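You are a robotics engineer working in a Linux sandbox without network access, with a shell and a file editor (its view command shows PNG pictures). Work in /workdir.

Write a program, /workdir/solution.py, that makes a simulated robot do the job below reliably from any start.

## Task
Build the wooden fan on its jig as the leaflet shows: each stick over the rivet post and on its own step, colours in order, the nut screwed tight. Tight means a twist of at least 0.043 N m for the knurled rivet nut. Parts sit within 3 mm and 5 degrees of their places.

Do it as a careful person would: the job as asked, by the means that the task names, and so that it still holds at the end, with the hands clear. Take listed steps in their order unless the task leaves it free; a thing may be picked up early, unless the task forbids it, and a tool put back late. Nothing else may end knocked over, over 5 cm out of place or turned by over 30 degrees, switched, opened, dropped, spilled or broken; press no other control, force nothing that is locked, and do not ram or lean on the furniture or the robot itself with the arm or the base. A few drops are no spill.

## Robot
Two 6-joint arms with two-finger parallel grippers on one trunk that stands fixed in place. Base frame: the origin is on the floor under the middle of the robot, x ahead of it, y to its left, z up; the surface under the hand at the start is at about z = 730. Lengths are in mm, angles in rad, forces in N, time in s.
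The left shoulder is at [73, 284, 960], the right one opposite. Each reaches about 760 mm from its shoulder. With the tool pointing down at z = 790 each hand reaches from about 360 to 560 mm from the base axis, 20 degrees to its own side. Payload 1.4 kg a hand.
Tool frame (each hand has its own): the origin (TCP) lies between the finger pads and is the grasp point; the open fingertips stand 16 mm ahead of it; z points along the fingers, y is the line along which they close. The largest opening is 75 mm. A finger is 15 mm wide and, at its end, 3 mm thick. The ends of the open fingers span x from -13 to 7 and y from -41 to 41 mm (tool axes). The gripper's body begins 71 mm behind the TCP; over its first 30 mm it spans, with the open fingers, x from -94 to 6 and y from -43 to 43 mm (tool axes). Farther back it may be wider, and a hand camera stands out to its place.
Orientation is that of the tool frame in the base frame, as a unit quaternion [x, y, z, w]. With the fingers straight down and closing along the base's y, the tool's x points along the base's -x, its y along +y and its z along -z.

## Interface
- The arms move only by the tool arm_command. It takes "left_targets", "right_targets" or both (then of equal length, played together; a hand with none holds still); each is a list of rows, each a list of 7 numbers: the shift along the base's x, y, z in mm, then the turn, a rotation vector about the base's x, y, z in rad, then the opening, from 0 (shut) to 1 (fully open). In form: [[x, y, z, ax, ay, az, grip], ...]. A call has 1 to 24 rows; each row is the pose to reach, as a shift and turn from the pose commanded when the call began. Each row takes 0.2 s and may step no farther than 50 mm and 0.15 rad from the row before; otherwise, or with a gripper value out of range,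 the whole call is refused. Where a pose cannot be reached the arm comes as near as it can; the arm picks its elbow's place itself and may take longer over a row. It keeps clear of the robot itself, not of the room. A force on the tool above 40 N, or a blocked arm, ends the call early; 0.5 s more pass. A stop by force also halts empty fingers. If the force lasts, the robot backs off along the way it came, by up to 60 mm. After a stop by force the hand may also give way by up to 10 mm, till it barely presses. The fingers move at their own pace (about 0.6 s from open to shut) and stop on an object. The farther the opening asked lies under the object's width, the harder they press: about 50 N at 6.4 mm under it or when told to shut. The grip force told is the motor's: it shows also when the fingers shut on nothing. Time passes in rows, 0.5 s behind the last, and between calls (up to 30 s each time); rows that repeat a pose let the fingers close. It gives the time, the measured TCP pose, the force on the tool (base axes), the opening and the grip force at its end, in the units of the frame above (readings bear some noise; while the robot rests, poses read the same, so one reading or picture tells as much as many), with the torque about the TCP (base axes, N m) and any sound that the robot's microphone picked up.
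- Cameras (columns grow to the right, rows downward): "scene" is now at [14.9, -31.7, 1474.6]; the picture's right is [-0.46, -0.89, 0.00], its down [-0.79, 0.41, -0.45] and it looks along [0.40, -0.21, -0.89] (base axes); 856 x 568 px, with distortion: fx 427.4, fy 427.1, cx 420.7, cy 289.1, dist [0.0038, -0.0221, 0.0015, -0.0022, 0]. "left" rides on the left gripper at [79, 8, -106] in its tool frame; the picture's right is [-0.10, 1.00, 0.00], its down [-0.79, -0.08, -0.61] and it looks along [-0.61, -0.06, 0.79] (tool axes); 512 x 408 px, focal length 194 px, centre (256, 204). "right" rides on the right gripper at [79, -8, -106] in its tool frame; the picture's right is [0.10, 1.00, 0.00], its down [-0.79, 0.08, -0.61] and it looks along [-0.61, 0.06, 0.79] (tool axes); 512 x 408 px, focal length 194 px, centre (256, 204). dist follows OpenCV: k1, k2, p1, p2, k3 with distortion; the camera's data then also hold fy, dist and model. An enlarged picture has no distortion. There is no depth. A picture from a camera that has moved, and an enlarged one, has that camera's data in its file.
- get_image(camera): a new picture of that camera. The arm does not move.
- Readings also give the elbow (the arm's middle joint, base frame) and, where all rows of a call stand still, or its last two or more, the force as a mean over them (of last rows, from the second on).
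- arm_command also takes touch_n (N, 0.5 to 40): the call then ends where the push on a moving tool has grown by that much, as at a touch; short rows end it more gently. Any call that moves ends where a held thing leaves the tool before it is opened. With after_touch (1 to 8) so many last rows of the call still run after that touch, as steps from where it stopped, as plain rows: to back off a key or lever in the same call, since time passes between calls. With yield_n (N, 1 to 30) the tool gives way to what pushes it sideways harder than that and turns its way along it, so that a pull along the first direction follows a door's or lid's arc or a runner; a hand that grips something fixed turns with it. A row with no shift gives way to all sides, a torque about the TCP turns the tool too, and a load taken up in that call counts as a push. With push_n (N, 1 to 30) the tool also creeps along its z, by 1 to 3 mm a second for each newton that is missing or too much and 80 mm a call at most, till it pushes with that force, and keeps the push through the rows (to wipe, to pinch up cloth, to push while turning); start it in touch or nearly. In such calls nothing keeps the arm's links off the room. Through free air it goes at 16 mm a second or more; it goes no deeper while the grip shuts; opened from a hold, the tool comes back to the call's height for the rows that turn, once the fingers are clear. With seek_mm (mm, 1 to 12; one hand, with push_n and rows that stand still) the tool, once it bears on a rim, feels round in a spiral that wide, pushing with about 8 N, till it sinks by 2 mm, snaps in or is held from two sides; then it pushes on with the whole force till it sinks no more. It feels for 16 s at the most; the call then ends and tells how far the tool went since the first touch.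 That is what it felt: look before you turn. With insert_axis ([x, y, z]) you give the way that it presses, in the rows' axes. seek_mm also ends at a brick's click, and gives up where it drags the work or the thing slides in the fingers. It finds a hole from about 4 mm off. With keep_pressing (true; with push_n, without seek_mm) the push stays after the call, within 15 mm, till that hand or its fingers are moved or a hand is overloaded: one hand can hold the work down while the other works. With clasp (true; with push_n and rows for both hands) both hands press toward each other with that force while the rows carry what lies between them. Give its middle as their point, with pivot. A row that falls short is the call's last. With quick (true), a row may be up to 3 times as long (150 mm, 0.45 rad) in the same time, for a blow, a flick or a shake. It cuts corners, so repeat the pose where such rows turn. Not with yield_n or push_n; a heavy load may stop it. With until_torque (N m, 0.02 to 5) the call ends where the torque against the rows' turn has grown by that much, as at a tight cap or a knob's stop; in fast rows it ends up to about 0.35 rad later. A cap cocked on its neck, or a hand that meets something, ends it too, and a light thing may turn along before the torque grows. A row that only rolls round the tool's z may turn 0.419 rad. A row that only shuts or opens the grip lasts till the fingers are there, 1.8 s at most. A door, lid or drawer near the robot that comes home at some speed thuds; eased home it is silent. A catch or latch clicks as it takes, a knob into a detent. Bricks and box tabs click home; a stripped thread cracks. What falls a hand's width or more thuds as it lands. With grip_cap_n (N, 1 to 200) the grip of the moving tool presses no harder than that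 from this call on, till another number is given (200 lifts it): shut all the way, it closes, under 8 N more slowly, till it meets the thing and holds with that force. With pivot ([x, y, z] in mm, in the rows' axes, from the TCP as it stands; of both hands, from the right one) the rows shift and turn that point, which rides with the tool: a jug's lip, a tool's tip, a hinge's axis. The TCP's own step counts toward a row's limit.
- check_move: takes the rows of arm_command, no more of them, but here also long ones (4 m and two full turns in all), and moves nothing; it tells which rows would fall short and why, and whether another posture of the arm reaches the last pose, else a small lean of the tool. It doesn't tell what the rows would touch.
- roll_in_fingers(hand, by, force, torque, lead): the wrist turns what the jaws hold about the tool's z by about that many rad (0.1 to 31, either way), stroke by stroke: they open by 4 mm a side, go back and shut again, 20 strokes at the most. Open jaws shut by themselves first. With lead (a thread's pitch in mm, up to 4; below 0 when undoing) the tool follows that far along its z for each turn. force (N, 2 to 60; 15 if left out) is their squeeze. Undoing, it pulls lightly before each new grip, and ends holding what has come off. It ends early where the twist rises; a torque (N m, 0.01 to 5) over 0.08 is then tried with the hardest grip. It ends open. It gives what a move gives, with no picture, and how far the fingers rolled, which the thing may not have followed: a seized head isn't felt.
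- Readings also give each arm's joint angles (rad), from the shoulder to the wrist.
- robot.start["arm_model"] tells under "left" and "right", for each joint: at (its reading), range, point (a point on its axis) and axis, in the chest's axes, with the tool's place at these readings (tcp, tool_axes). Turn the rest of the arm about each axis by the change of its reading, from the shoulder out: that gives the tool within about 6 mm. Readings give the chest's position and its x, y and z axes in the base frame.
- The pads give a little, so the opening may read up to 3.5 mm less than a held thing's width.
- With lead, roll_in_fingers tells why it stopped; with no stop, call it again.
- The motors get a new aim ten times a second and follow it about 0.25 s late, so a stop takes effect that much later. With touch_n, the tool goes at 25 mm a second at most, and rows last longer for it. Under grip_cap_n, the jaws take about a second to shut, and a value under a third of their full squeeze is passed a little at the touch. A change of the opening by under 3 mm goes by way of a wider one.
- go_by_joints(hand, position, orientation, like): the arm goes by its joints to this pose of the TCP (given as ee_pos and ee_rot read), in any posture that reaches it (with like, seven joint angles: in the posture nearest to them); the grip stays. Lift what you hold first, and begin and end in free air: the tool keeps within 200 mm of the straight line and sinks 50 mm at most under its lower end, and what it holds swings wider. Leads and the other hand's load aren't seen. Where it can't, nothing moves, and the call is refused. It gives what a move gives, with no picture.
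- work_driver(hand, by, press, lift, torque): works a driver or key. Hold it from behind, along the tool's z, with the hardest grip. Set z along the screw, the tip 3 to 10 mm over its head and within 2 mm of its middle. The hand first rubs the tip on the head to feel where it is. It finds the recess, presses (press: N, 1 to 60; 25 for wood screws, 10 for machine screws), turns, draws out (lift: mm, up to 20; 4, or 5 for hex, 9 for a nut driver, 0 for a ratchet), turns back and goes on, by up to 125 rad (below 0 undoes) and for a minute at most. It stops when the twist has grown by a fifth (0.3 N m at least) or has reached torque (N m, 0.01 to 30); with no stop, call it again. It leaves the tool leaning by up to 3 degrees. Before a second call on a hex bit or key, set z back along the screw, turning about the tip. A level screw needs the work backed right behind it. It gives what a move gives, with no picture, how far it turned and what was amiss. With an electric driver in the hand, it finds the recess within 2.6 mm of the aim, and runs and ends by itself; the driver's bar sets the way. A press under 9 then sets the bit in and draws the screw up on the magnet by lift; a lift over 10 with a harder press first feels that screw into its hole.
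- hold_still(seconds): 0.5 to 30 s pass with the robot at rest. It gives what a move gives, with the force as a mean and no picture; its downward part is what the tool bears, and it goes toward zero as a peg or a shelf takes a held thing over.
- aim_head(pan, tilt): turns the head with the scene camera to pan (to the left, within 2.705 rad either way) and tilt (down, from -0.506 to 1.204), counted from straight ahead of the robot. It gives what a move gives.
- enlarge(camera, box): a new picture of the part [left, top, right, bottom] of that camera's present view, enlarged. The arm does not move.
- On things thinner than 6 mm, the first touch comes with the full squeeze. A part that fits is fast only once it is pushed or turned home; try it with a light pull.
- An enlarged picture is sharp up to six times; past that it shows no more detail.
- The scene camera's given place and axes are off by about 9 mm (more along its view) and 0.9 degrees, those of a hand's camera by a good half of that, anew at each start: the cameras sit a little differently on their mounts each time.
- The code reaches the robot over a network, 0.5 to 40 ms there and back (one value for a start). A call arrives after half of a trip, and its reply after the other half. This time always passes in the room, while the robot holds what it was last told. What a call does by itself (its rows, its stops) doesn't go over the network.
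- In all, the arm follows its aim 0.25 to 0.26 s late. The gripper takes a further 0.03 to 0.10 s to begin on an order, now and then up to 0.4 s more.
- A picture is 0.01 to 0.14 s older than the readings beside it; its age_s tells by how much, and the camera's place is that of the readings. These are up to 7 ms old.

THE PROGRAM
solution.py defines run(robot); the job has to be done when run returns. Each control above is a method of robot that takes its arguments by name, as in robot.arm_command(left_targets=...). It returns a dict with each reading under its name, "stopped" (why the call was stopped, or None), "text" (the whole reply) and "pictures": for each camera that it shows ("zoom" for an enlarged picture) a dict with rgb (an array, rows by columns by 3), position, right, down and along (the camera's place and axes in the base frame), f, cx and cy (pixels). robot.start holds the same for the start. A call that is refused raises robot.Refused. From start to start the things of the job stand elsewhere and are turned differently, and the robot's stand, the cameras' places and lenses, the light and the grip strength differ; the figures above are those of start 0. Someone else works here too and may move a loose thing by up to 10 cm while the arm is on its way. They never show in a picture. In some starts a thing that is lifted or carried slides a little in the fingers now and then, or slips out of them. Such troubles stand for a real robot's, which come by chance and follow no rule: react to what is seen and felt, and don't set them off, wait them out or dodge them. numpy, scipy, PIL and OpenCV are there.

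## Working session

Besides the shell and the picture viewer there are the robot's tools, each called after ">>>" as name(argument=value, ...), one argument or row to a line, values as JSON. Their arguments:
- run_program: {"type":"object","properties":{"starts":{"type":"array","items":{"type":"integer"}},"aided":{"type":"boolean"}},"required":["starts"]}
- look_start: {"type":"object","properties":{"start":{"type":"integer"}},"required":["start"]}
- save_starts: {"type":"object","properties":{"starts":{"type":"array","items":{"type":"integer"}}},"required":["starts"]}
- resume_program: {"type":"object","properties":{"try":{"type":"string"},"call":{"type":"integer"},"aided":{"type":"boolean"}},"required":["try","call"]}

Start 0 reads:
time_s: 0.0
left_ee_pos: [269.3, -8.3, 949.3]
left_ee_rot: [0.008, 1.0, 0.008, -0.001]
left_wrist_force: [-0.1, 1.6, -0.1]
left_torque: [-0.02, -0.01, 0.0]
left_grip_width: 74.9
left_gripper_force: 0.1
left_joint angles: [0.887, 0.518, 0.0, 1.293, 1.344, 1.578, 0.871]
left_elbow: [154.9, 182.9, 1188.9]
right_ee_pos: [157.5, -534.6, 1015.4]
right_ee_rot: [0.005, 1.0, -0.003, 0.0]
right_wrist_force: [0.6, 0.2, 0.2]
right_torque: [0.02, 0.0, -0.02]
right_grip_width: 74.9
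right_gripper_force: 0.0
right_joint angles: [-1.028, 0.012, 0.0, 1.672, 1.452, 1.574, -1.018]
right_elbow: [72.2, -319.9, 1224.0]
chest position: [-0.1, -0.0, 960.1]
chest axes: [[1.0, 0.0, 0.0], [0.0, 1.0, 0.0], [0.0, 0.0, 1.0]]
head pan, tilt: [-0.48, 1.103]
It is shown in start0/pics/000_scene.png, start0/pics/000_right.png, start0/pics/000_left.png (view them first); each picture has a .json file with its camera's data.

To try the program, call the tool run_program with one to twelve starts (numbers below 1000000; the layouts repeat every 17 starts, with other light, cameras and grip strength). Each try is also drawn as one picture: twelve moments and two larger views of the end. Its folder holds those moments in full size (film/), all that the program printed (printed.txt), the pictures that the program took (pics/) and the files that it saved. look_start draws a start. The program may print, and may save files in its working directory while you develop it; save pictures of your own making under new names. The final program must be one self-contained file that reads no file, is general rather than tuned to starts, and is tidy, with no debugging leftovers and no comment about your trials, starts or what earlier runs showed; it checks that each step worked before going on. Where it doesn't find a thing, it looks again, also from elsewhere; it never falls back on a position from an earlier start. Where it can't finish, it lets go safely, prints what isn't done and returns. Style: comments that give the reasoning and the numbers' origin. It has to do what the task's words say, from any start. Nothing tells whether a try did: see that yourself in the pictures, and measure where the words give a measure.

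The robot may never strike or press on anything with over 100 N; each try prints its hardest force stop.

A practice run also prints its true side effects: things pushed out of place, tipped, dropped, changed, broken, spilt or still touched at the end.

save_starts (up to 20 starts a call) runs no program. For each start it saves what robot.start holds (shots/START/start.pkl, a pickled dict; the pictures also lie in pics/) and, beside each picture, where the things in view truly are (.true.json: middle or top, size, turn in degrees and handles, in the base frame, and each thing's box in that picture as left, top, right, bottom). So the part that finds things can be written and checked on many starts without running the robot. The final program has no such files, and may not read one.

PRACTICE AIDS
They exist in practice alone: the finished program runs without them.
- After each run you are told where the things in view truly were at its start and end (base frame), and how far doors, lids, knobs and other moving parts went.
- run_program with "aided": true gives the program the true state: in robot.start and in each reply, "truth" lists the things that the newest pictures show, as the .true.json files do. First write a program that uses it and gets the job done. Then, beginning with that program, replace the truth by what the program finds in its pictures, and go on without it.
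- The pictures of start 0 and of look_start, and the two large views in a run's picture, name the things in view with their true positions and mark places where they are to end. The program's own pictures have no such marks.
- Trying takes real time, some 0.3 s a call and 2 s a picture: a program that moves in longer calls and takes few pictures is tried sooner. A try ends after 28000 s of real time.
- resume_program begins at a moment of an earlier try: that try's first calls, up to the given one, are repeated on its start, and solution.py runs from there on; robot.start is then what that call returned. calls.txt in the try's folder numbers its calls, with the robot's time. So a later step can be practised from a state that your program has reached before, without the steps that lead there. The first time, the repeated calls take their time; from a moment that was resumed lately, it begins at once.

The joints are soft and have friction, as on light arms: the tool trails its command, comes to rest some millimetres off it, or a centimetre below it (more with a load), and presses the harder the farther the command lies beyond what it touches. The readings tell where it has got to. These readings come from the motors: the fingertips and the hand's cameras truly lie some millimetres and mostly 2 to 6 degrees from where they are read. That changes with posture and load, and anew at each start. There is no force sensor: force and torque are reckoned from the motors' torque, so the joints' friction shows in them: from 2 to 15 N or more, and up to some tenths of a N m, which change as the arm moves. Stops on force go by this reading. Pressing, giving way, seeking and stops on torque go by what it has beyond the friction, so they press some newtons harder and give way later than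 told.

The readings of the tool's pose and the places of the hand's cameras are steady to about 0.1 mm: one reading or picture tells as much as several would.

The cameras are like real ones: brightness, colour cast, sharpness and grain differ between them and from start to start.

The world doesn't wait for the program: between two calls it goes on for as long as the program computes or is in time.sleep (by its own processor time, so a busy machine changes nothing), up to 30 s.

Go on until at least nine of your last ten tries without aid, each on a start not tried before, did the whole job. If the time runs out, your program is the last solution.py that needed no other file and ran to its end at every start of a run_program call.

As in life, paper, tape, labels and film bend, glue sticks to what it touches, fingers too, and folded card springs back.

```bash
cd /workdir; ls -laR . | head -50; cat start0/pics/*.json; nproc; free -g; python3 -V; pip list 2>/dev/null
```

```text
.:
total 16
drwxr-xr-x  4 agent agent 4096 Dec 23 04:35 .
drwxr-xr-x 22 root  root  4096 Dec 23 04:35 ..
drwxr-xr-x  2 agent agent 4096 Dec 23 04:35 pics
drwxr-xr-x  3 agent agent 4096 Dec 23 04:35 start0

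./pics:
total 8
drwxr-xr-x 2 agent agent 4096 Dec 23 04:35 .
drwxr-xr-x 4 agent agent 4096 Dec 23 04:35 ..

./start0:
total 12
drwxr-xr-x 3 agent agent 4096 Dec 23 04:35 .
drwxr-xr-x 4 agent agent 4096 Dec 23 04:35 ..
drwxr-xr-x 2 agent agent 4096 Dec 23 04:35 pics

./start0/pics:
total 1268
drwxr-xr-x 2 agent agent   4096 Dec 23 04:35 .
drwxr-xr-x 3 agent agent   4096 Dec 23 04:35 ..
-rw-r--r-- 1 agent agent    195 Jan  1  1970 000_left.json
-rw-r--r-- 1 agent agent 333839 Jan  1  1970 000_left.png
-rw-r--r-- 1 agent agent    195 Jan  1  1970 000_right.json
-rw-r--r-- 1 agent agent 270314 Jan  1  1970 000_right.png
-rw-r--r-- 1 agent agent    275 Jan  1  1970 000_scene.json
-rw-r--r-- 1 agent agent 669506 Jan  1  1970 000_scene.png
{"position": [190.3, -0.7, 1055.4], "right": [0.113, 0.9935, 0.0154], "down": [0.7875, -0.0989, 0.6082], "along": [0.6058, -0.0565, -0.7936], "f": 194.4, "cx": 256.0, "cy": 204.0, "age_s": 0.053}{"position": [78.7, -540.8, 1122.4], "right": [-0.0872, 0.9962, -0.0043], "down": [0.7882, 0.0717, 0.6112], "along": [0.6092, 0.05, -0.7915], "f": 194.4, "cx": 256.0, "cy": 204.0, "age_s": 0.036}{"position": [14.9, -31.7, 1474.6], "right": [-0.4619, -0.8869, 0.0], "down": [-0.7916, 0.4122, -0.4511], "along": [0.4001, -0.2083, -0.8925], "f": 427.4, "cx": 420.7, "cy": 289.1, "fy": 427.1, "dist": [0.0038, -0.0221, 0.0015, -0.0022, 0], "model": "radial", "age_s": 0.042}2
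               total        used        free      shared  buff/cache   available
Mem:               3           0           3           0           0           3
Swap:              0           0           0
Python 3.13.15
```

View /workdir/start0/pics/000_scene.png

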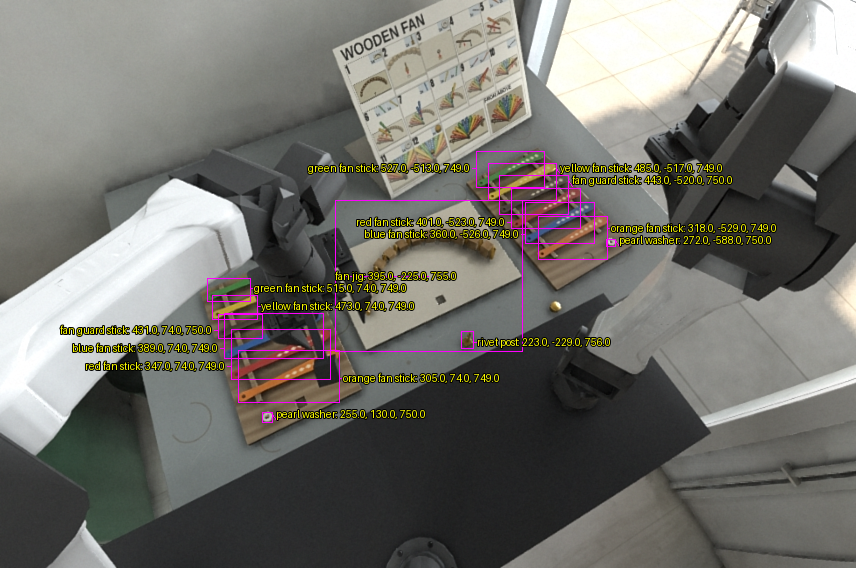

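View /workdir/start0/pics/000_left.png

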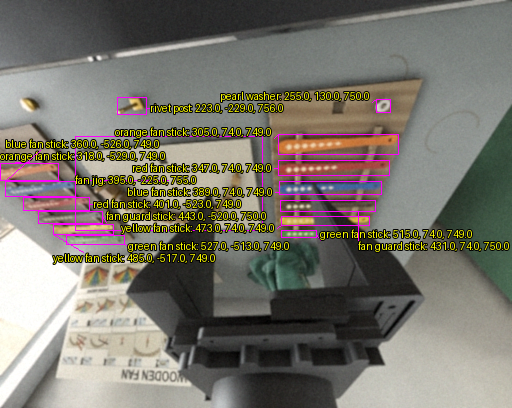

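View /workdir/start0/pics/000_right.png

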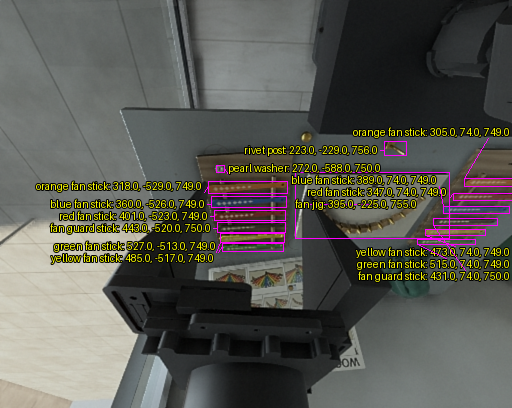

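>>> save_starts(
  starts=[0,1,2,3,4,5,6,7,8,9,10,11,12,13,14,15,16],
)

```text
shots/0: start.pkl, pics/000_scene.true.json, pics/000_right.true.json, pics/000_left.true.json
shots/1: start.pkl, pics/000_scene.true.json, pics/000_right.true.json, pics/000_left.true.json
shots/2: start.pkl, pics/000_scene.true.json, pics/000_right.true.json, pics/000_left.true.json
shots/3: start.pkl, pics/000_scene.true.json, pics/000_right.true.json, pics/000_left.true.json
shots/4: start.pkl, pics/000_scene.true.json, pics/000_right.true.json, pics/000_left.true.json
shots/5: start.pkl, pics/000_scene.true.json, pics/000_right.true.json, pics/000_left.true.json
shots/6: start.pkl, pics/000_scene.true.json, pics/000_right.true.json, pics/000_left.true.json
shots/7: start.pkl, pics/000_scene.true.json, pics/000_right.true.json, pics/000_left.true.json
shots/8: start.pkl, pics/000_scene.true.json, pics/000_right.true.json, pics/000_left.true.json
shots/9: start.pkl, pics/000_scene.true.json, pics/000_right.true.json, pics/000_left.true.json
shots/10: start.pkl, pics/000_scene.true.json, pics/000_right.true.json, pics/000_left.true.json
shots/11: start.pkl, pics/000_scene.true.json, pics/000_right.true.json, pics/000_left.true.json
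shots/12: start.pkl, pics/000_scene.true.json, pics/000_right.true.json, pics/000_left.true.json
shots/13: start.pkl, pics/000_scene.true.json, pics/000_right.true.json, pics/000_left.true.json
shots/14: start.pkl, pics/000_scene.true.json, pics/000_right.true.json, pics/000_left.true.json
shots/15: start.pkl, pics/000_scene.true.json, pics/000_right.true.json, pics/000_left.true.json
shots/16: start.pkl, pics/000_scene.true.json, pics/000_right.true.json, pics/000_left.true.json
```

```bash
cd /workdir; ls -R shots | head -40; cat shots/0/pics/*scene*.true.json; python3 -c "
import pickle
d=pickle.load(open('shots/0/start.pkl','rb'))
for k,v in d.items():
    if k=='pictures':
        for c,p in v.items(): print(c,{a:(b if a!='rgb' else b.shape) for a,b in p.items()})
    else: print(k,':',v)
"; python3 -c "import cv2,scipy,numpy;print(cv2.__version__,scipy.__version__,numpy.__version__)"
```

```text
shots:
0
1
10
11
12
13
14
15
16
2
3
4
5
6
7
8
9

shots/0:
pics
start.pkl

shots/0/pics:
000_left.json
000_left.png
000_left.true.json
000_right.json
000_right.png
000_right.true.json
000_scene.json
000_scene.png
000_scene.true.json

shots/1:
pics
start.pkl

shots/1/pics:
000_left.json
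{"time_s": 0.0, "things": [{"name": "fan jig", "centre": [395.0, -225.0, 755.0], "size": [330.0, 210.0, 51.0], "yaw": -90.0, "tilt": 0, "foot_top_z": [730.0, 781.0], "box": [335, 200, 522, 351]}, {"name": "rivet post", "centre": [223.0, -229.0, 756.0], "size": [16.0, 16.0, 52.0], "yaw": 2.0, "tilt": 0, "foot_top_z": [730.0, 782.0], "box": [461, 331, 473, 348]}, {"name": "pearl washer", "centre": [255.0, 130.0, 750.0], "size": [16.0, 14.0, 4.0], "yaw": -90.0, "tilt": 0, "foot_top_z": [748.0, 752.0], "box": [262, 412, 272, 422]}, {"name": "pearl washer", "centre": [272.0, -588.0, 750.0], "size": [16.0, 14.0, 4.0], "yaw": -86.0, "tilt": 0, "foot_top_z": [748.0, 752.0], "box": [606, 239, 615, 246]}, {"name": "fan guard stick", "centre": [443.0, -520.0, 750.0], "size": [179.0, 22.0, 4.0], "yaw": -86.0, "tilt": 0, "foot_top_z": [748.0, 751.0], "box": [499, 175, 568, 214]}, {"name": "red fan stick", "centre": [347.0, 74.0, 749.0], "size": [179.0, 22.0, 2.0], "yaw": -90.0, "tilt": 0, "foot_top_z": [748.0, 750.0], "box": [231, 329, 330, 379]}, {"name": "orange fan stick", "centre": [318.0, -529.0, 749.0], "size": [179.0, 22.0, 2.0], "yaw": -86.0, "tilt": 0, "foot_top_z": [748.0, 750.0], "box": [538, 216, 607, 259]}, {"name": "yellow fan stick", "centre": [473.0, 74.0, 749.0], "size": [179.0, 22.0, 2.0], "yaw": -90.0, "tilt": 0, "foot_top_z": [748.0, 750.0], "box": [212, 295, 257, 319]}, {"name": "green fan stick", "centre": [527.0, -513.0, 749.0], "size": [179.0, 22.0, 2.0], "yaw": -86.0, "tilt": 0, "foot_top_z": [748.0, 750.0], "box": [476, 151, 544, 187]}, {"name": "blue fan stick", "centre": [389.0, 74.0, 749.0], "size": [179.0, 22.0, 2.0], "yaw": -90.0, "tilt": 0, "foot_top_z": [748.0, 750.0], "box": [224, 313, 323, 358]}, {"name": "blue fan stick", "centre": [360.0, -526.0,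 749.0], "size": [179.0, 22.0, 2.0], "yaw": -86.0, "tilt": 0, "foot_top_z": [748.0, 750.0], "box": [525, 202, 594, 243]}, {"name": "green fan stick", "centre": [515.0, 74.0, 749.0], "size": [179.0, 22.0, 2.0], "yaw": -90.0, "tilt": 0, "foot_top_z": [748.0, 750.0], "box": [207, 278, 250, 301]}, {"name": "yellow fan stick", "centre": [485.0, -517.0, 749.0], "size": [179.0, 22.0, 2.0], "yaw": -86.0, "tilt": 0, "foot_top_z": [748.0, 750.0], "box": [488, 163, 556, 200]}, {"name": "orange fan stick", "centre": [305.0, 74.0, 749.0], "size": [179.0, 22.0, 2.0], "yaw": -90.0, "tilt": 0, "foot_top_z": [748.0, 750.0], "box": [238, 350, 339, 402]}, {"name": "red fan stick", "centre": [401.0, -523.0, 749.0], "size": [179.0, 22.0, 2.0], "yaw": -86.0, "tilt": 0, "foot_top_z": [748.0, 750.0], "box": [511, 188, 580, 228]}, {"name": "fan guard stick", "centre": [431.0, 74.0, 750.0], "size": [179.0, 22.0, 4.0], "yaw": -90.0, "tilt": 0, "foot_top_z": [748.0, 751.0], "box": [218, 314, 262, 338]}]}stopped : None
text : time_s: 0.0
left_ee_pos: [269.3, -8.3, 949.3]
left_ee_rot: [0.008, 1.0, 0.008, -0.001]
left_wrist_force: [-0.1, 1.6, -0.1]
left_torque: [-0.02, -0.01, 0.0]
left_grip_width: 74.9
left_gripper_force: 0.1
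left_joint angles: [0.887, 0.518, 0.0, 1.293, 1.344, 1.578, 0.871]
left_elbow: [154.9, 182.9, 1188.9]
right_ee_pos: [157.5, -534.6, 1015.4]
right_ee_rot: [0.005, 1.0, -0.003, 0.0]
right_wrist_force: [0.6, 0.2, 0.2]
right_torque: [0.02, 0.0, -0.02]
right_grip_width: 74.9
right_gripper_force: 0.0
right_joint angles: [-1.028, 0.012, 0.0, 1.672, 1.452, 1.574, -1.018]
right_elbow: [72.2, -319.9, 1224.0]
chest position: [-0.1, -0.0, 960.1]
chest axes: [[1.0, 0.0, 0.0], [0.0, 1.0, 0.0], [0.0, 0.0, 1.0]]
head pan, tilt: [-0.48, 1.103]
time_s : 0.0
left_ee_pos : [269.3, -8.3, 949.3]
left_ee_rot : [0.008, 1.0, 0.008, -0.001]
left_wrist_force : [-0.1, 1.6, -0.1]
left_torque : [-0.02, -0.01, 0.0]
left_grip_width : 74.9
left_gripper_force : 0.1
left_joint angles : [0.887, 0.518, 0.0, 1.293, 1.344, 1.578, 0.871]
left_elbow : [154.9, 182.9, 1188.9]
right_ee_pos : [157.5, -534.6, 1015.4]
right_ee_rot : [0.005, 1.0, -0.003, 0.0]
right_wrist_force : [0.6, 0.2, 0.2]
right_torque : [0.02, 0.0, -0.02]
right_grip_width : 74.9
right_gripper_force : 0.0
right_joint angles : [-1.028, 0.012, 0.0, 1.672, 1.452, 1.574, -1.018]
right_elbow : [72.2, -319.9, 1224.0]
chest position : [-0.1, -0.0, 960.1]
chest axes : [[1.0, 0.0, 0.0], [0.0, 1.0, 0.0], [0.0, 0.0, 1.0]]
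head pan, tilt : [-0.48, 1.103]
scene {'position': array([  14.9,  -31.7, 1474.6]), 'right': array([-0.4619, -0.8869,  0.    ]), 'down': array([-0.7916,  0.4122, -0.4511]), 'along': array([ 0.4001, -0.2083, -0.8925]), 'f': 427.4, 'cx': 420.7, 'cy': 289.1, 'fy': 427.1, 'dist': array([ 0.0038, -0.0221,  0.0015, -0.0022,  0.    ]), 'model': 'radial', 'age_s': 0.042, 'rgb': (568, 856, 3)}
right {'position': array([  78.7, -540.8, 1122.4]), 'right': array([-0.0872,  0.9962, -0.0043]), 'down': array([0.7882, 0.0717, 0.6112]), 'along': array([ 0.6092,  0.05  , -0.7915]), 'f': 194.4, 'cx': 256.0, 'cy': 204.0, 'age_s': 0.036, 'rgb': (408, 512, 3)}
left {'position': array([ 1.9030e+02, -7.0000e-01,  1.0554e+03]), 'right': array([0.113 , 0.9935, 0.0154]), 'down': array([ 0.7875, -0.0989,  0.6082]), 'along': array([ 0.6058, -0.0565, -0.7936]), 'f': 194.4, 'cx': 256.0, 'cy': 204.0, 'age_s': 0.053, 'rgb': (408, 512, 3)}
arm_model : {'left': {'at': [0.88715, 0.51766, 0.0, 1.29294, 1.34408, 1.57848, 0.87144], 'range': [[-2.58309, 3.01942], [-1.53589, 2.05949], [0.0, 0.0], [0.03491, 3.05433], [-1.53589, 1.53589], [0.03491, 3.10669], [-2.05949, 2.05949]], 'point': [[60.0, 300.0, -40.9], [72.6, 284.5, 0.0], [72.6, 284.5, 0.0], [155.1, 183.2, 229.4], [314.4, -12.4, 229.5], [338.8, -42.2, 154.9], [313.8, -11.1, 120.2]], 'axis': [[0.0, 0.0, -1.0], [0.7753, 0.6316, 0.0], [0.0, 0.0, 0.0], [0.7753, 0.6316, 0.0], [0.7753, 0.6316, 0.0], [0.6315, -0.7752, -0.0133], [0.0024, -0.0152, 0.9999]], 'slides': [False, False, False, False, False, False, False], 'tcp': [269.5, -8.4, -10.7], 'tool_axes': [[-0.9999, 0.0157, 0.0026], [0.0158, 0.9998, 0.0151], [-0.0024, 0.0152, -0.9999]]}, 'right': {'at': [-1.02748, 0.01274, 0.0, 1.67203, 1.45281, 1.57359, -1.01718], 'range': [[-2.58309, 3.01942], [-1.53589, 2.05949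], [0.0, 0.0], [0.03491, 3.05433], [-1.53589, 1.53589], [0.03491, 3.10669], [-2.05949, 2.05949]], 'point': [[60.0, -300.0, -40.9], [70.4, -317.1, 0.0], [70.4, -317.1, 0.0], [72.1, -320.0, 264.0], [201.5, -534.2, 295.7], [222.0, -568.3, 221.9], [201.6, -534.6, 186.4]], 'axis': [[0.0, 0.0, 1.0], [0.856, 0.517, 0.0], [0.0, 0.0, 0.0], [0.856, 0.517, 0.0], [0.856, 0.517, 0.0], [-0.517, 0.856, -0.0039], [-0.0004, -0.0048, -1.0]], 'slides': [False, False, False, False, False, False, False], 'tcp': [157.5, -534.8, 55.4], 'tool_axes': [[-0.9999, 0.0104, 0.0003], [0.0104, 0.9999, -0.0048], [-0.0004, -0.0048, -1.0]]}}
4.12.0 1.16.1 2.3.5
```

```bash
cd /workdir; cat > solution.py <<'EOF'
def run(robot):
    for box in ([325,0,545,200],[330,20,440,110],[420,0,530,90],[350,90,460,200],[420,60,530,160],[330,190,530,350],[380,215,510,310],[440,290,580,360],[460,140,630,295],[195,270,370,450]):
        r = robot.enlarge(camera="scene", box=box)
        p = r["pictures"]["zoom"]
        print(r["text"]); print({a:(b if a!='rgb' else b.shape) for a,b in p.items()})
    print(dir(robot))
EOF
python3 - <<'EOF'
import json,glob,pickle
for s in range(17):
    t=json.load(open(f'/workdir/shots/{s}/pics/000_scene.true.json'))['things']
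    d=pickle.load(open(f'/workdir/shots/{s}/start.pkl','rb'))
    print('---',s,d['left_ee_pos'],d['right_ee_pos'],d['head pan, tilt'],d['chest position'])
    for x in sorted(t,key=lambda x:(x['centre'][1]>-200,x['centre'][0])): print('  ',x['name'],x['centre'],x['size'],x['yaw'])
EOF
```

```text
--- 0 [269.3, -8.3, 949.3] [157.5, -534.6, 1015.4] [-0.48, 1.103] [-0.1, -0.0, 960.1]
   rivet post [223.0, -229.0, 756.0] [16.0, 16.0, 52.0] 2.0
   pearl washer [272.0, -588.0, 750.0] [16.0, 14.0, 4.0] -86.0
   orange fan stick [318.0, -529.0, 749.0] [179.0, 22.0, 2.0] -86.0
   blue fan stick [360.0, -526.0, 749.0] [179.0, 22.0, 2.0] -86.0
   fan jig [395.0, -225.0, 755.0] [330.0, 210.0, 51.0] -90.0
   red fan stick [401.0, -523.0, 749.0] [179.0, 22.0, 2.0] -86.0
   fan guard stick [443.0, -520.0, 750.0] [179.0, 22.0, 4.0] -86.0
   yellow fan stick [485.0, -517.0, 749.0] [179.0, 22.0, 2.0] -86.0
   green fan stick [527.0, -513.0, 749.0] [179.0, 22.0, 2.0] -86.0
   pearl washer [255.0, 130.0, 750.0] [16.0, 14.0, 4.0] -90.0
   orange fan stick [305.0, 74.0, 749.0] [179.0, 22.0, 2.0] -90.0
   red fan stick [347.0, 74.0, 749.0] [179.0, 22.0, 2.0] -90.0
   blue fan stick [389.0, 74.0, 749.0] [179.0, 22.0, 2.0] -90.0
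   fan guard stick [431.0, 74.0, 750.0] [179.0, 22.0, 4.0] -90.0
   yellow fan stick [473.0, 74.0, 749.0] [179.0, 22.0, 2.0] -90.0
   green fan stick [515.0, 74.0, 749.0] [179.0, 22.0, 2.0] -90.0Traceback (most recent call last):
  File "<stdin>", line 5, in <module>
KeyError: 'head pan, tilt'
```

>>> run_program(
  starts=[0],
)

```text
start 0: the program ran to its end; ended at 0 s after 10 calls; force stops 0; side effects: none; picture: runs/002_start0/film.png
truly, at the start (base frame, mm): fan jig middle [395.0, -225.0, 755.0], turned -90.0 degrees; rivet post middle [223.0, -229.0, 756.0], turned 2.0 degrees; pearl washer middle [255.0, 130.0, 750.0], turned -90.0 degrees; pearl washer middle [272.0, -588.0, 750.0], turned -86.0 degrees; fan guard stick middle [443.0, -520.0, 750.0], turned -86.0 degrees; red fan stick middle [347.0, 74.0, 749.0], turned -90.0 degrees; orange fan stick middle [318.0, -529.0, 749.0], turned -86.0 degrees; yellow fan stick middle [473.0, 74.0, 749.0], turned -90.0 degrees; green fan stick middle [527.0, -513.0, 749.0], turned -86.0 degrees; blue fan stick middle [389.0, 74.0, 749.0], turned -90.0 degrees; blue fan stick middle [360.0, -526.0, 749.0], turned -86.0 degrees; green fan stick middle [515.0, 74.0, 749.0], turned -90.0 degrees; yellow fan stick middle [485.0, -517.0, 749.0], turned -86.0 degrees; orange fan stick middle [305.0, 74.0, 749.0], turned -90.0 degrees; red fan stick middle [401.0, -523.0, 749.0], turned -86.0 degrees; fan guard stick middle [431.0, 74.0, 750.0], turned -90.0 degrees
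truly, at the end (base frame, mm): fan jig middle [395.0, -225.0, 755.0], turned -90.0 degrees; rivet post middle [223.0, -229.0, 756.0], turned 2.0 degrees; pearl washer middle [255.0, 130.0, 750.0], turned -90.0 degrees; pearl washer middle [272.0, -588.0, 750.0], turned -86.0 degrees; fan guard stick middle [443.0, -520.0, 750.0], turned -86.0 degrees; red fan stick middle [347.0, 74.0, 749.0], turned -90.0 degrees; orange fan stick middle [318.0, -529.0, 749.0], turned -86.0 degrees; yellow fan stick middle [473.0, 74.0, 749.0], turned -90.0 degrees; green fan stick middle [527.0, -513.0, 749.0], turned -86.0 degrees; blue fan stick middle [389.0, 74.0, 749.0], turned -90.0 degrees; blue fan stick middle [360.0, -526.0, 749.0], turned -86.0 degrees; green fan stick middle [515.0, 74.0, 749.0], turned -90.0 degrees; yellow fan stick middle [485.0, -517.0, 749.0], turned -86.0 degrees; orange fan stick middle [305.0, 74.0, 749.0], turned -90.0 degrees; red fan stick middle [401.0, -523.0, 749.0], turned -86.0 degrees; fan guard stick middle [431.0, 74.0, 750.0], turned -90.0 degrees
7, 1474.6]), 'right': array([-0.4619, -0.8869,  0.    ]), 'down': array([-0.7916,  0.4122, -0.4511]), 'along': array([ 0.4001, -0.2083, -0.8925]), 'f': 2197.6, 'cx': 507.5, 'cy': 1027.3, 'age_s': 0.048, 'rgb': (569, 856, 3)}
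5.62 times; it has an f, cx and cy of its own
{'position': array([  14.9,  -31.7, 1474.6]), 'right': array([-0.4619, -0.8869,  0.    ]), 'down': array([-0.7916,  0.4122, -0.4511]), 'along': array([ 0.4001, -0.2083, -0.8925]), 'f': 2402.9, 'cx': 120.0, 'cy': 1295.8, 'age_s': 0.045, 'rgb': (569, 856, 3)}
3.55 times; it has an f, cx and cy of its own
{'position': array([  14.9,  -31.7, 1474.6]), 'right': array([-0.4619, -0.8869,  0.    ]), 'down': array([-0.7916,  0.4122, -0.4511]), 'along': array([ 0.4001, -0.2083, -0.8925]), 'f': 1516.2, 'cx': 394.0, 'cy': 352.4, 'age_s': 0.051, 'rgb': (569, 856, 3)}
5.97 times; it has an f, cx and cy of its own
{'position': array([  14.9,  -31.7, 1474.6]), 'right': array([-0.4619, -0.8869,  0.    ]), 'down': array([-0.7916,  0.4122, -0.4511]), 'along': array([ 0.4001, -0.2083, -0.8925]), 'f': 2553.0, 'cx': 282.1, 'cy': 443.6, 'age_s': 0.038, 'rgb': (569, 856, 3)}
6.10 times; it has an f, cx and cy of its own
{'position': array([  14.9,  -31.7, 1474.6]), 'right': array([-0.4619, -0.8869,  0.    ]), 'down': array([-0.7916,  0.4122, -0.4511]), 'along': array([ 0.4001, -0.2083, -0.8925]), 'f': 2607.3, 'cx': -118.0, 'cy': 65.4, 'age_s': 0.034, 'rgb': (569, 856, 3)}
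3.64 times; it has an f, cx and cy of its own
{'position': array([  14.9,  -31.7, 1474.6]), 'right': array([-0.4619, -0.8869,  0.    ]), 'down': array([-0.7916,  0.4122, -0.4511]), 'along': array([ 0.4001, -0.2083, -0.8925]), 'f': 1557.0, 'cx': -27.5, 'cy': 547.1, 'age_s': 0.041, 'rgb': (569, 856, 3)}
3.16 times; it has an f, cx and cy of its own
{'position': array([  14.9,  -31.7, 1474.6]), 'right': array([-0.4619, -0.8869,  0.    ]), 'down': array([-0.7916,  0.4122, -0.4511]), 'along': array([ 0.4001, -0.2083, -0.8925]), 'f': 1351.0, 'cx': 863.4, 'cy': 60.7, 'age_s': 0.038, 'rgb': (569, 856, 3)}
['Refused', '__class__', '__delattr__', '__dict__', '__dir__', '__doc__', '__eq__', '__firstlineno__', '__format__', '__ge__', '__getattr__', '__getattribute__', '__getstate__', '__gt__', '__hash__', '__init__', '__init_subclass__', '__le__', '__lt__', '__module__', '__ne__', '__new__', '__reduce__', '__reduce_ex__', '__repr__', '__setattr__', '__sizeof__', '__static_attributes__', '__str__', '__subclasshook__', '__weakref__', '_answer', '_n', 'start']
```

```bash
cd /workdir; ls -R runs/002_start0; cat runs/002_start0/calls.txt; head -c 1200 runs/002_start0/printed.txt
python3 - <<'EOF'
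import json,glob,pickle
for s in range(17):
    t=json.load(open(f'/workdir/shots/{s}/pics/000_scene.true.json'))['things']
    d=pickle.load(open(f'/workdir/shots/{s}/start.pkl','rb'))
    print('---',s,d['left_ee_pos'],d['right_ee_pos'],d.get('head pan, tilt'),d['chest position'])
    print('  ','; '.join(f"{x['name'].replace(' fan stick','')} {[int(c) for c in x['centre']]} {int(x['yaw'])}" for x in sorted(t,key=lambda x:(x['centre'][1]>-200,x['centre'][0])) if 'stick' not in x['name'] or 'guard' in x['name']))
EOF
```

```text
runs/002_start0:
calls.txt
film
film.png
pics
printed.txt
solution.py

runs/002_start0/film:
00_0s.png
01_0s.png
02_0s.png
03_0s.png
04_0s.png
05_0s.png
06_0s.png
07_0s.png
08_0s.png
09_0s.png
10_0s.png
11_0s.png

runs/002_start0/pics:
000_left.json
000_left.png
000_right.json
000_right.png
000_scene.json
000_scene.png
001_zoom.json
001_zoom.png
002_zoom.json
002_zoom.png
003_zoom.json
003_zoom.png
004_zoom.json
004_zoom.png
005_zoom.json
005_zoom.png
006_zoom.json
006_zoom.png
007_zoom.json
007_zoom.png
008_zoom.json
008_zoom.png
009_zoom.json
009_zoom.png
010_zoom.json
010_zoom.png
1 0.0 s enlarge
2 0.1 s enlarge
3 0.1 s enlarge
4 0.1 s enlarge
5 0.2 s enlarge
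6 0.2 s enlarge
7 0.2 s enlarge
8 0.3 s enlarge
9 0.3 s enlarge
10 0.3 s enlarge
2.80 times; it has an f, cx and cy of its own
{'position': array([  14.9,  -31.7, 1474.6]), 'right': array([-0.4619, -0.8869,  0.    ]), 'down': array([-0.7916,  0.4122, -0.4511]), 'along': array([ 0.4001, -0.2083, -0.8925]), 'f': 1197.8, 'cx': 385.7, 'cy': 818.3, 'age_s': 0.048, 'rgb': (569, 856, 3)}
6.24 times; it has an f, cx and cy of its own
{'position': array([  14.9,  -31.7, 1474.6]), 'right': array([-0.4619, -0.8869,  0.    ]), 'down': array([-0.7916,  0.4122, -0.4511]), 'along': array([ 0.4001, -0.2083, -0.8925]), 'f': 2665.7, 'cx': 648.8, 'cy': 1688.0, 'age_s': 0.045, 'rgb': (569, 856, 3)}
6.17 times; it has an f, cx and cy of its own
{'position': array([  14.9,  -31.7, 1474.6]), 'right': array([-0.4619, -0.8869,  0.    ]), 'down': array([-0.7916,  0.4122, -0.4511]), 'along': array([ 0.4001, -0.2083, -0.8925]), 'f': 2637.9, 'cx': 88.1, 'cy': 1801.1, 'age_s': 0.052, 'rgb': (569, 856, 3)}
5.14 times; it has an f, cx and cy of its own
{'position': array([  14.9,  -31.7, 1474.6]), 'right': array([-0.4619, -0.8869,  0.    ]), 'down': array([-0.7916,  0.4122, -0.4511]), 'along': array([ 0.4001, -0.2083, -0.8925]), 'f': 2197.6, 'cx': 507.5, 'cy': 1027.3, 'age_s': 0.048, 'rgb': (--- 0 [269.3, -8.3, 949.3] [157.5, -534.6, 1015.4] [-0.48, 1.103] [-0.1, -0.0, 960.1]
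   rivet post [223, -229, 756] 2; pearl washer [272, -588, 750] -86; fan jig [395, -225, 755] -90; fan guard stick [443, -520, 750] -86; pearl washer [255, 130, 750] -90; fan guard stick [431, 74, 750] -90
--- 1 [270.0, 34.9, 948.8] [359.8, -298.8, 946.5] None [-0.0, -0.1, 959.7]
   pearl washer [255, -416, 750] -99; fan guard stick [437, -388, 750] -99; pearl washer [255, 280, 750] -90; rivet post [288, 415, 756] 174; fan jig [395, -75, 755] -90; fan guard stick [431, 224, 750] -90
--- 2 [356.5, 476.5, 950.7] [384.1, -270.5, 947.3] None [-0.1, -0.1, 960.1]
   pearl washer [351, -373, 750] -89; fan guard stick [526, -316, 750] -89; pearl washer [355, 330, 750] -90; fan jig [495, -25, 755] -90; fan guard stick [531, 274, 750] -90; rivet post [550, 433, 756] 70
--- 3 [327.9, 222.5, 947.6] [314.3, -108.7, 983.6] None [0.1, 0.1, 959.8]
   pearl washer [273, -261, 750] -84; pearl washer [255, 430, 750] -90; fan jig [335, 89, 755] -179; rivet post [419, 545, 756] 45; fan guard stick [431, 374, 750] -90; fan guard stick [442, -188, 750] -84
--- 4 [271.9, 0.5, 951.0] [268.4, -327.7, 947.4] None [0.2, 0.0, 960.0]
   pearl washer [307, -492, 750] -90; fan guard stick [483, -437, 750] -90; rivet post [231, 201, 756] 54; pearl washer [296, 228, 750] -88; fan jig [335, -138, 755] -94; fan guard stick [474, 178, 750] -88
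--- 5 [262.4, 76.2, 988.1] [337.1, -203.8, 948.0] None [0.1, 0.0, 960.1]
   pearl washer [341, -348, 750] -92; fan guard stick [519, -301, 750] -92; rivet post [320, 139, 756] 142; pearl washer [339, 381, 750] -88; fan guard stick [516, 330, 750] -88; fan jig [520, 16, 755] -98
--- 6 [362.7, 158.7, 949.2] [281.7, -179.6, 1011.0] None [0.1, 0.0, 960.0]
   pearl washer [336, -348, 750] -93; fan guard stick [514, -303, 750] -93; rivet post [325, 468, 756] -91; pearl washer [355, 380, 750] -90; fan jig [450, 37, 755] -5; fan guard stick [531, 324, 750] -90
--- 7 [318.5, 91.3, 948.4] [342.1, -289.7, 946.6] None [0.1, 0.1, 960.1]
   pearl washer [343, -406, 750] -95; fan guard stick [523, -368, 750] -95; rivet post [307, 129, 756] 171; pearl washer [359, 338, 750] -92; fan jig [495, -25, 755] -90; fan guard stick [532, 276, 750] -92
--- 8 [312.8, 360.3, 945.5] [287.4, -270.0, 1003.3] None [-0.1, 0.1, 960.1]
   pearl washer [255, -480, 750] -90; fan guard stick [431, -426, 750] -90; pearl washer [244, 241, 750] -92; fan jig [395, -125, 755] -90; fan guard stick [418, 180, 750] -92; rivet post [552, -36, 756] 1
--- 9 [325.0, 66.1, 950.1] [352.7, -290.0, 947.0] None [-0.0, 0.1, 960.0]
   pearl washer [339, -396, 750] -89; fan guard stick [514, -339, 750] -89; pearl washer [355, 330, 750] -90; rivet post [487, 392, 756] 155; fan jig [495, -25, 755] -90; fan guard stick [531, 274, 750] -90
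--- 10 [307.3, 375.7, 944.8] [188.9, -531.8, 945.9] None [-0.0, -0.1, 959.9]
   pearl washer [338, -490, 750] -95; fan guard stick [518, -450, 750] -95; pearl washer [355, 230, 750] -90; rivet post [484, 293, 756] 81; fan jig [495, -125, 755] -90; fan guard stick [531, 174, 750] -90
--- 11 [315.4, 348.3, 943.3] [156.9, -536.7, 999.4] None [-0.1, 0.2, 960.1]
   pearl washer [231, -611, 750] -91; fan jig [348, -218, 755] -96; fan guard stick [408, -560, 750] -91; rivet post [208, 122, 756] 85; pearl washer [255, 130, 750] -90; fan guard stick [431, 74, 750] -90
--- 12 [395.2, 399.6, 941.1] [279.8, -278.0, 998.3] None [0.1, 0.0, 960.1]
   pearl washer [318, -502, 750] -83; fan guard stick [486, -427, 750] -83; rivet post [237, 198, 756] -128; pearl washer [305, 230, 750] -90; fan jig [445, -125, 755] -90; fan guard stick [481, 174, 750] -90
--- 13 [310.4, 366.7, 947.1] [175.9, -528.3, 946.3] None [0.0, 0.1, 959.9]
   pearl washer [306, -497, 750] -94; fan guard stick [485, -454, 750] -94; pearl washer [305, 230, 750] -90; rivet post [370, 308, 756] -106; fan guard stick [481, 174, 750] -90; fan jig [498, -145, 755] -91
--- 14 [271.5, 29.8, 949.5] [306.3, -300.0, 946.5] None [-0.0, 0.1, 960.1]
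   pearl washer [306, -458, 750] -98; fan guard stick [488, -429, 750] -98; pearl washer [305, 280, 750] -90; rivet post [368, 354, 756] -153; fan jig [445, -75, 755] -90; fan guard stick [481, 224, 750] -90
--- 15 [316.2, 346.4, 946.4] [242.0, -362.8, 946.2] None [0.1, -0.1, 960.0]
   rivet post [250, -203, 756] 127; pearl washer [320, -664, 750] -85; fan jig [445, -275, 755] -90; fan guard stick [490, -594, 750] -85; pearl washer [291, 88, 750] -93; fan guard stick [464, 25, 750] -93
--- 16 [380.5, 432.0, 949.2] [359.8, -307.3, 948.2] None [0.1, -0.0, 960.0]
   pearl washer [305, -430, 750] -90; fan guard stick [481, -376, 750] -90; rivet post [246, 250, 756] -9; pearl washer [305, 280, 750] -90; fan jig [396, -77, 755] -78; fan guard stick [481, 224, 750] -90
```

View /workdir/runs/002_start0/pics/001_zoom.png

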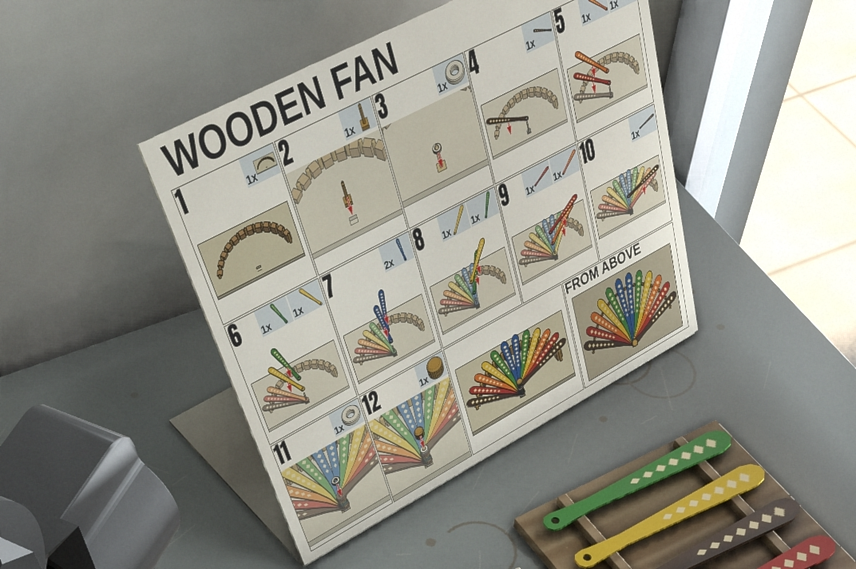

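View /workdir/runs/002_start0/pics/002_zoom.png

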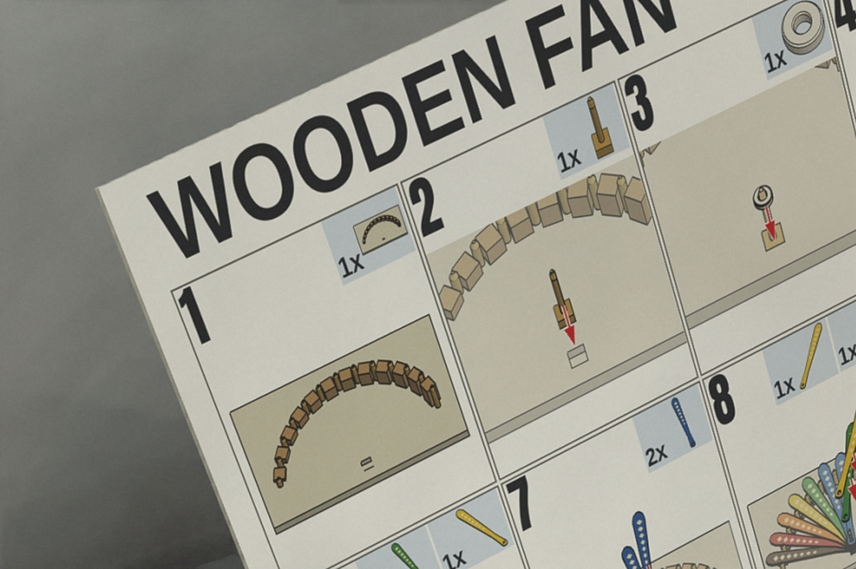

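View /workdir/runs/002_start0/pics/004_zoom.png

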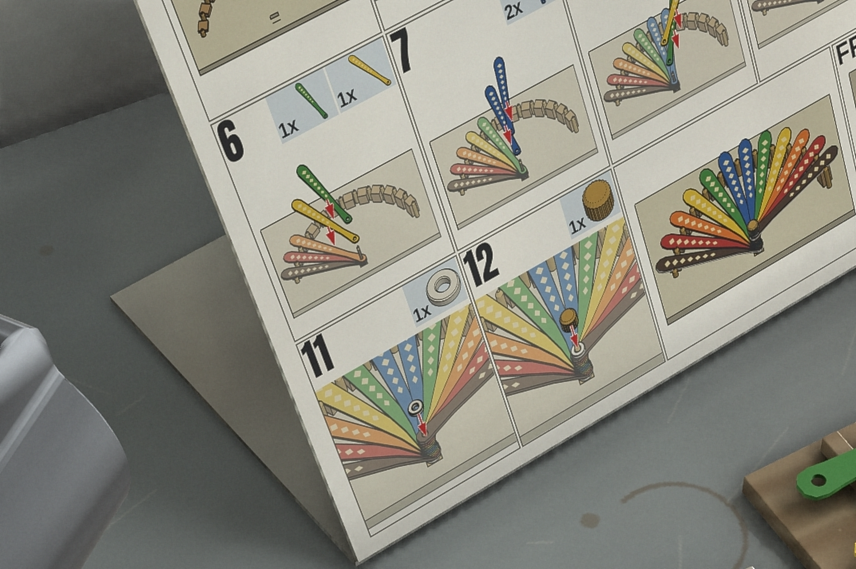

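View /workdir/runs/002_start0/pics/005_zoom.png

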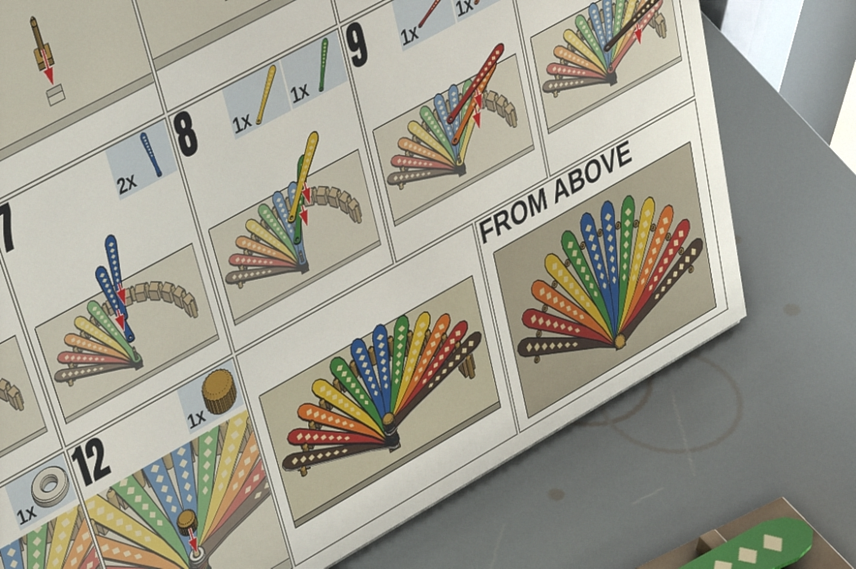

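View /workdir/runs/002_start0/pics/006_zoom.png

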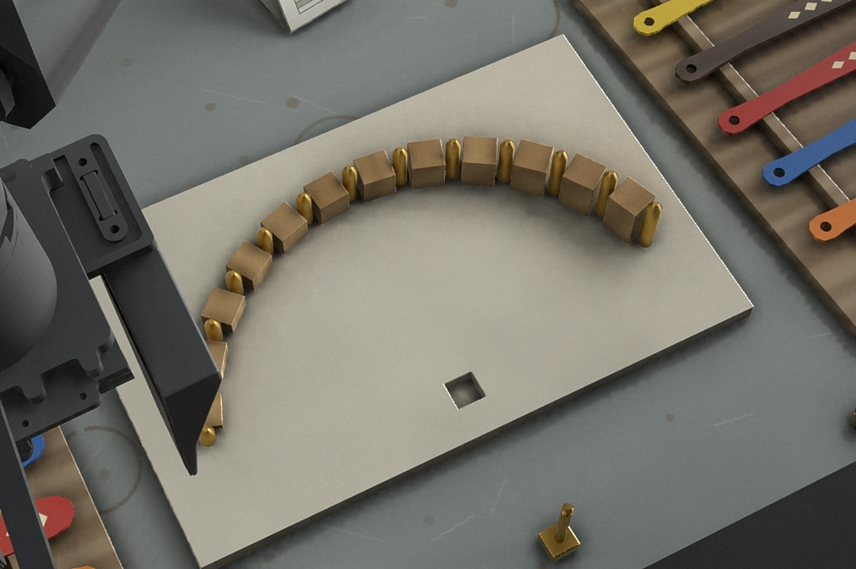

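View /workdir/runs/002_start0/film.png

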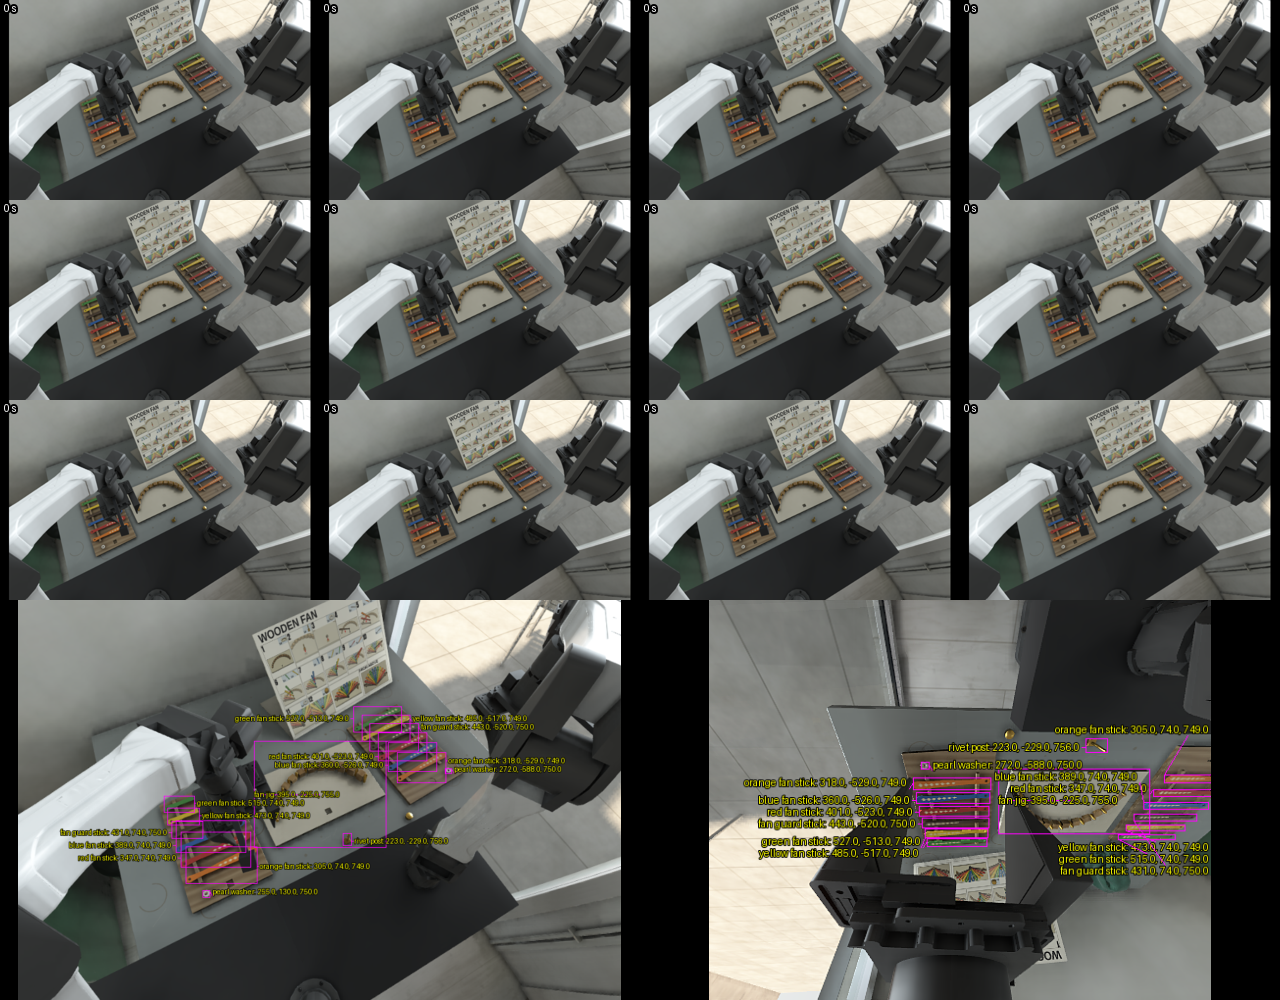

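```bash
cd /workdir; mkdir -p my; python3 - <<'EOF'
import pickle,numpy as np,cv2
ims=[pickle.load(open(f'shots/{s}/start.pkl','rb'))['pictures']['scene']['rgb'] for s in range(17)]
for k,ss in enumerate([(1,2,3,4),(5,6,7,8),(9,10,11,12),(13,14,15,16)]):
    t=[]
    for s in ss:
        i=cv2.resize(ims[s],(856,568)); cv2.putText(i,str(s),(10,30),0,1,(255,0,0),2); t.append(i)
    cv2.imwrite(f'my/m{k}.png',np.vstack([np.hstack(t[:2]),np.hstack(t[2:])])[:,:,::-1])
print([i.shape for i in ims])
EOF
```

```text
[(568, 856, 3), (568, 856, 3), (568, 856, 3), (568, 856, 3), (568, 856, 3), (568, 856, 3), (568, 856, 3), (568, 856, 3), (568, 856, 3), (568, 856, 3), (568, 856, 3), (568, 856, 3), (568, 856, 3), (568, 856, 3), (568, 856, 3), (568, 856, 3), (568, 856, 3)]
```

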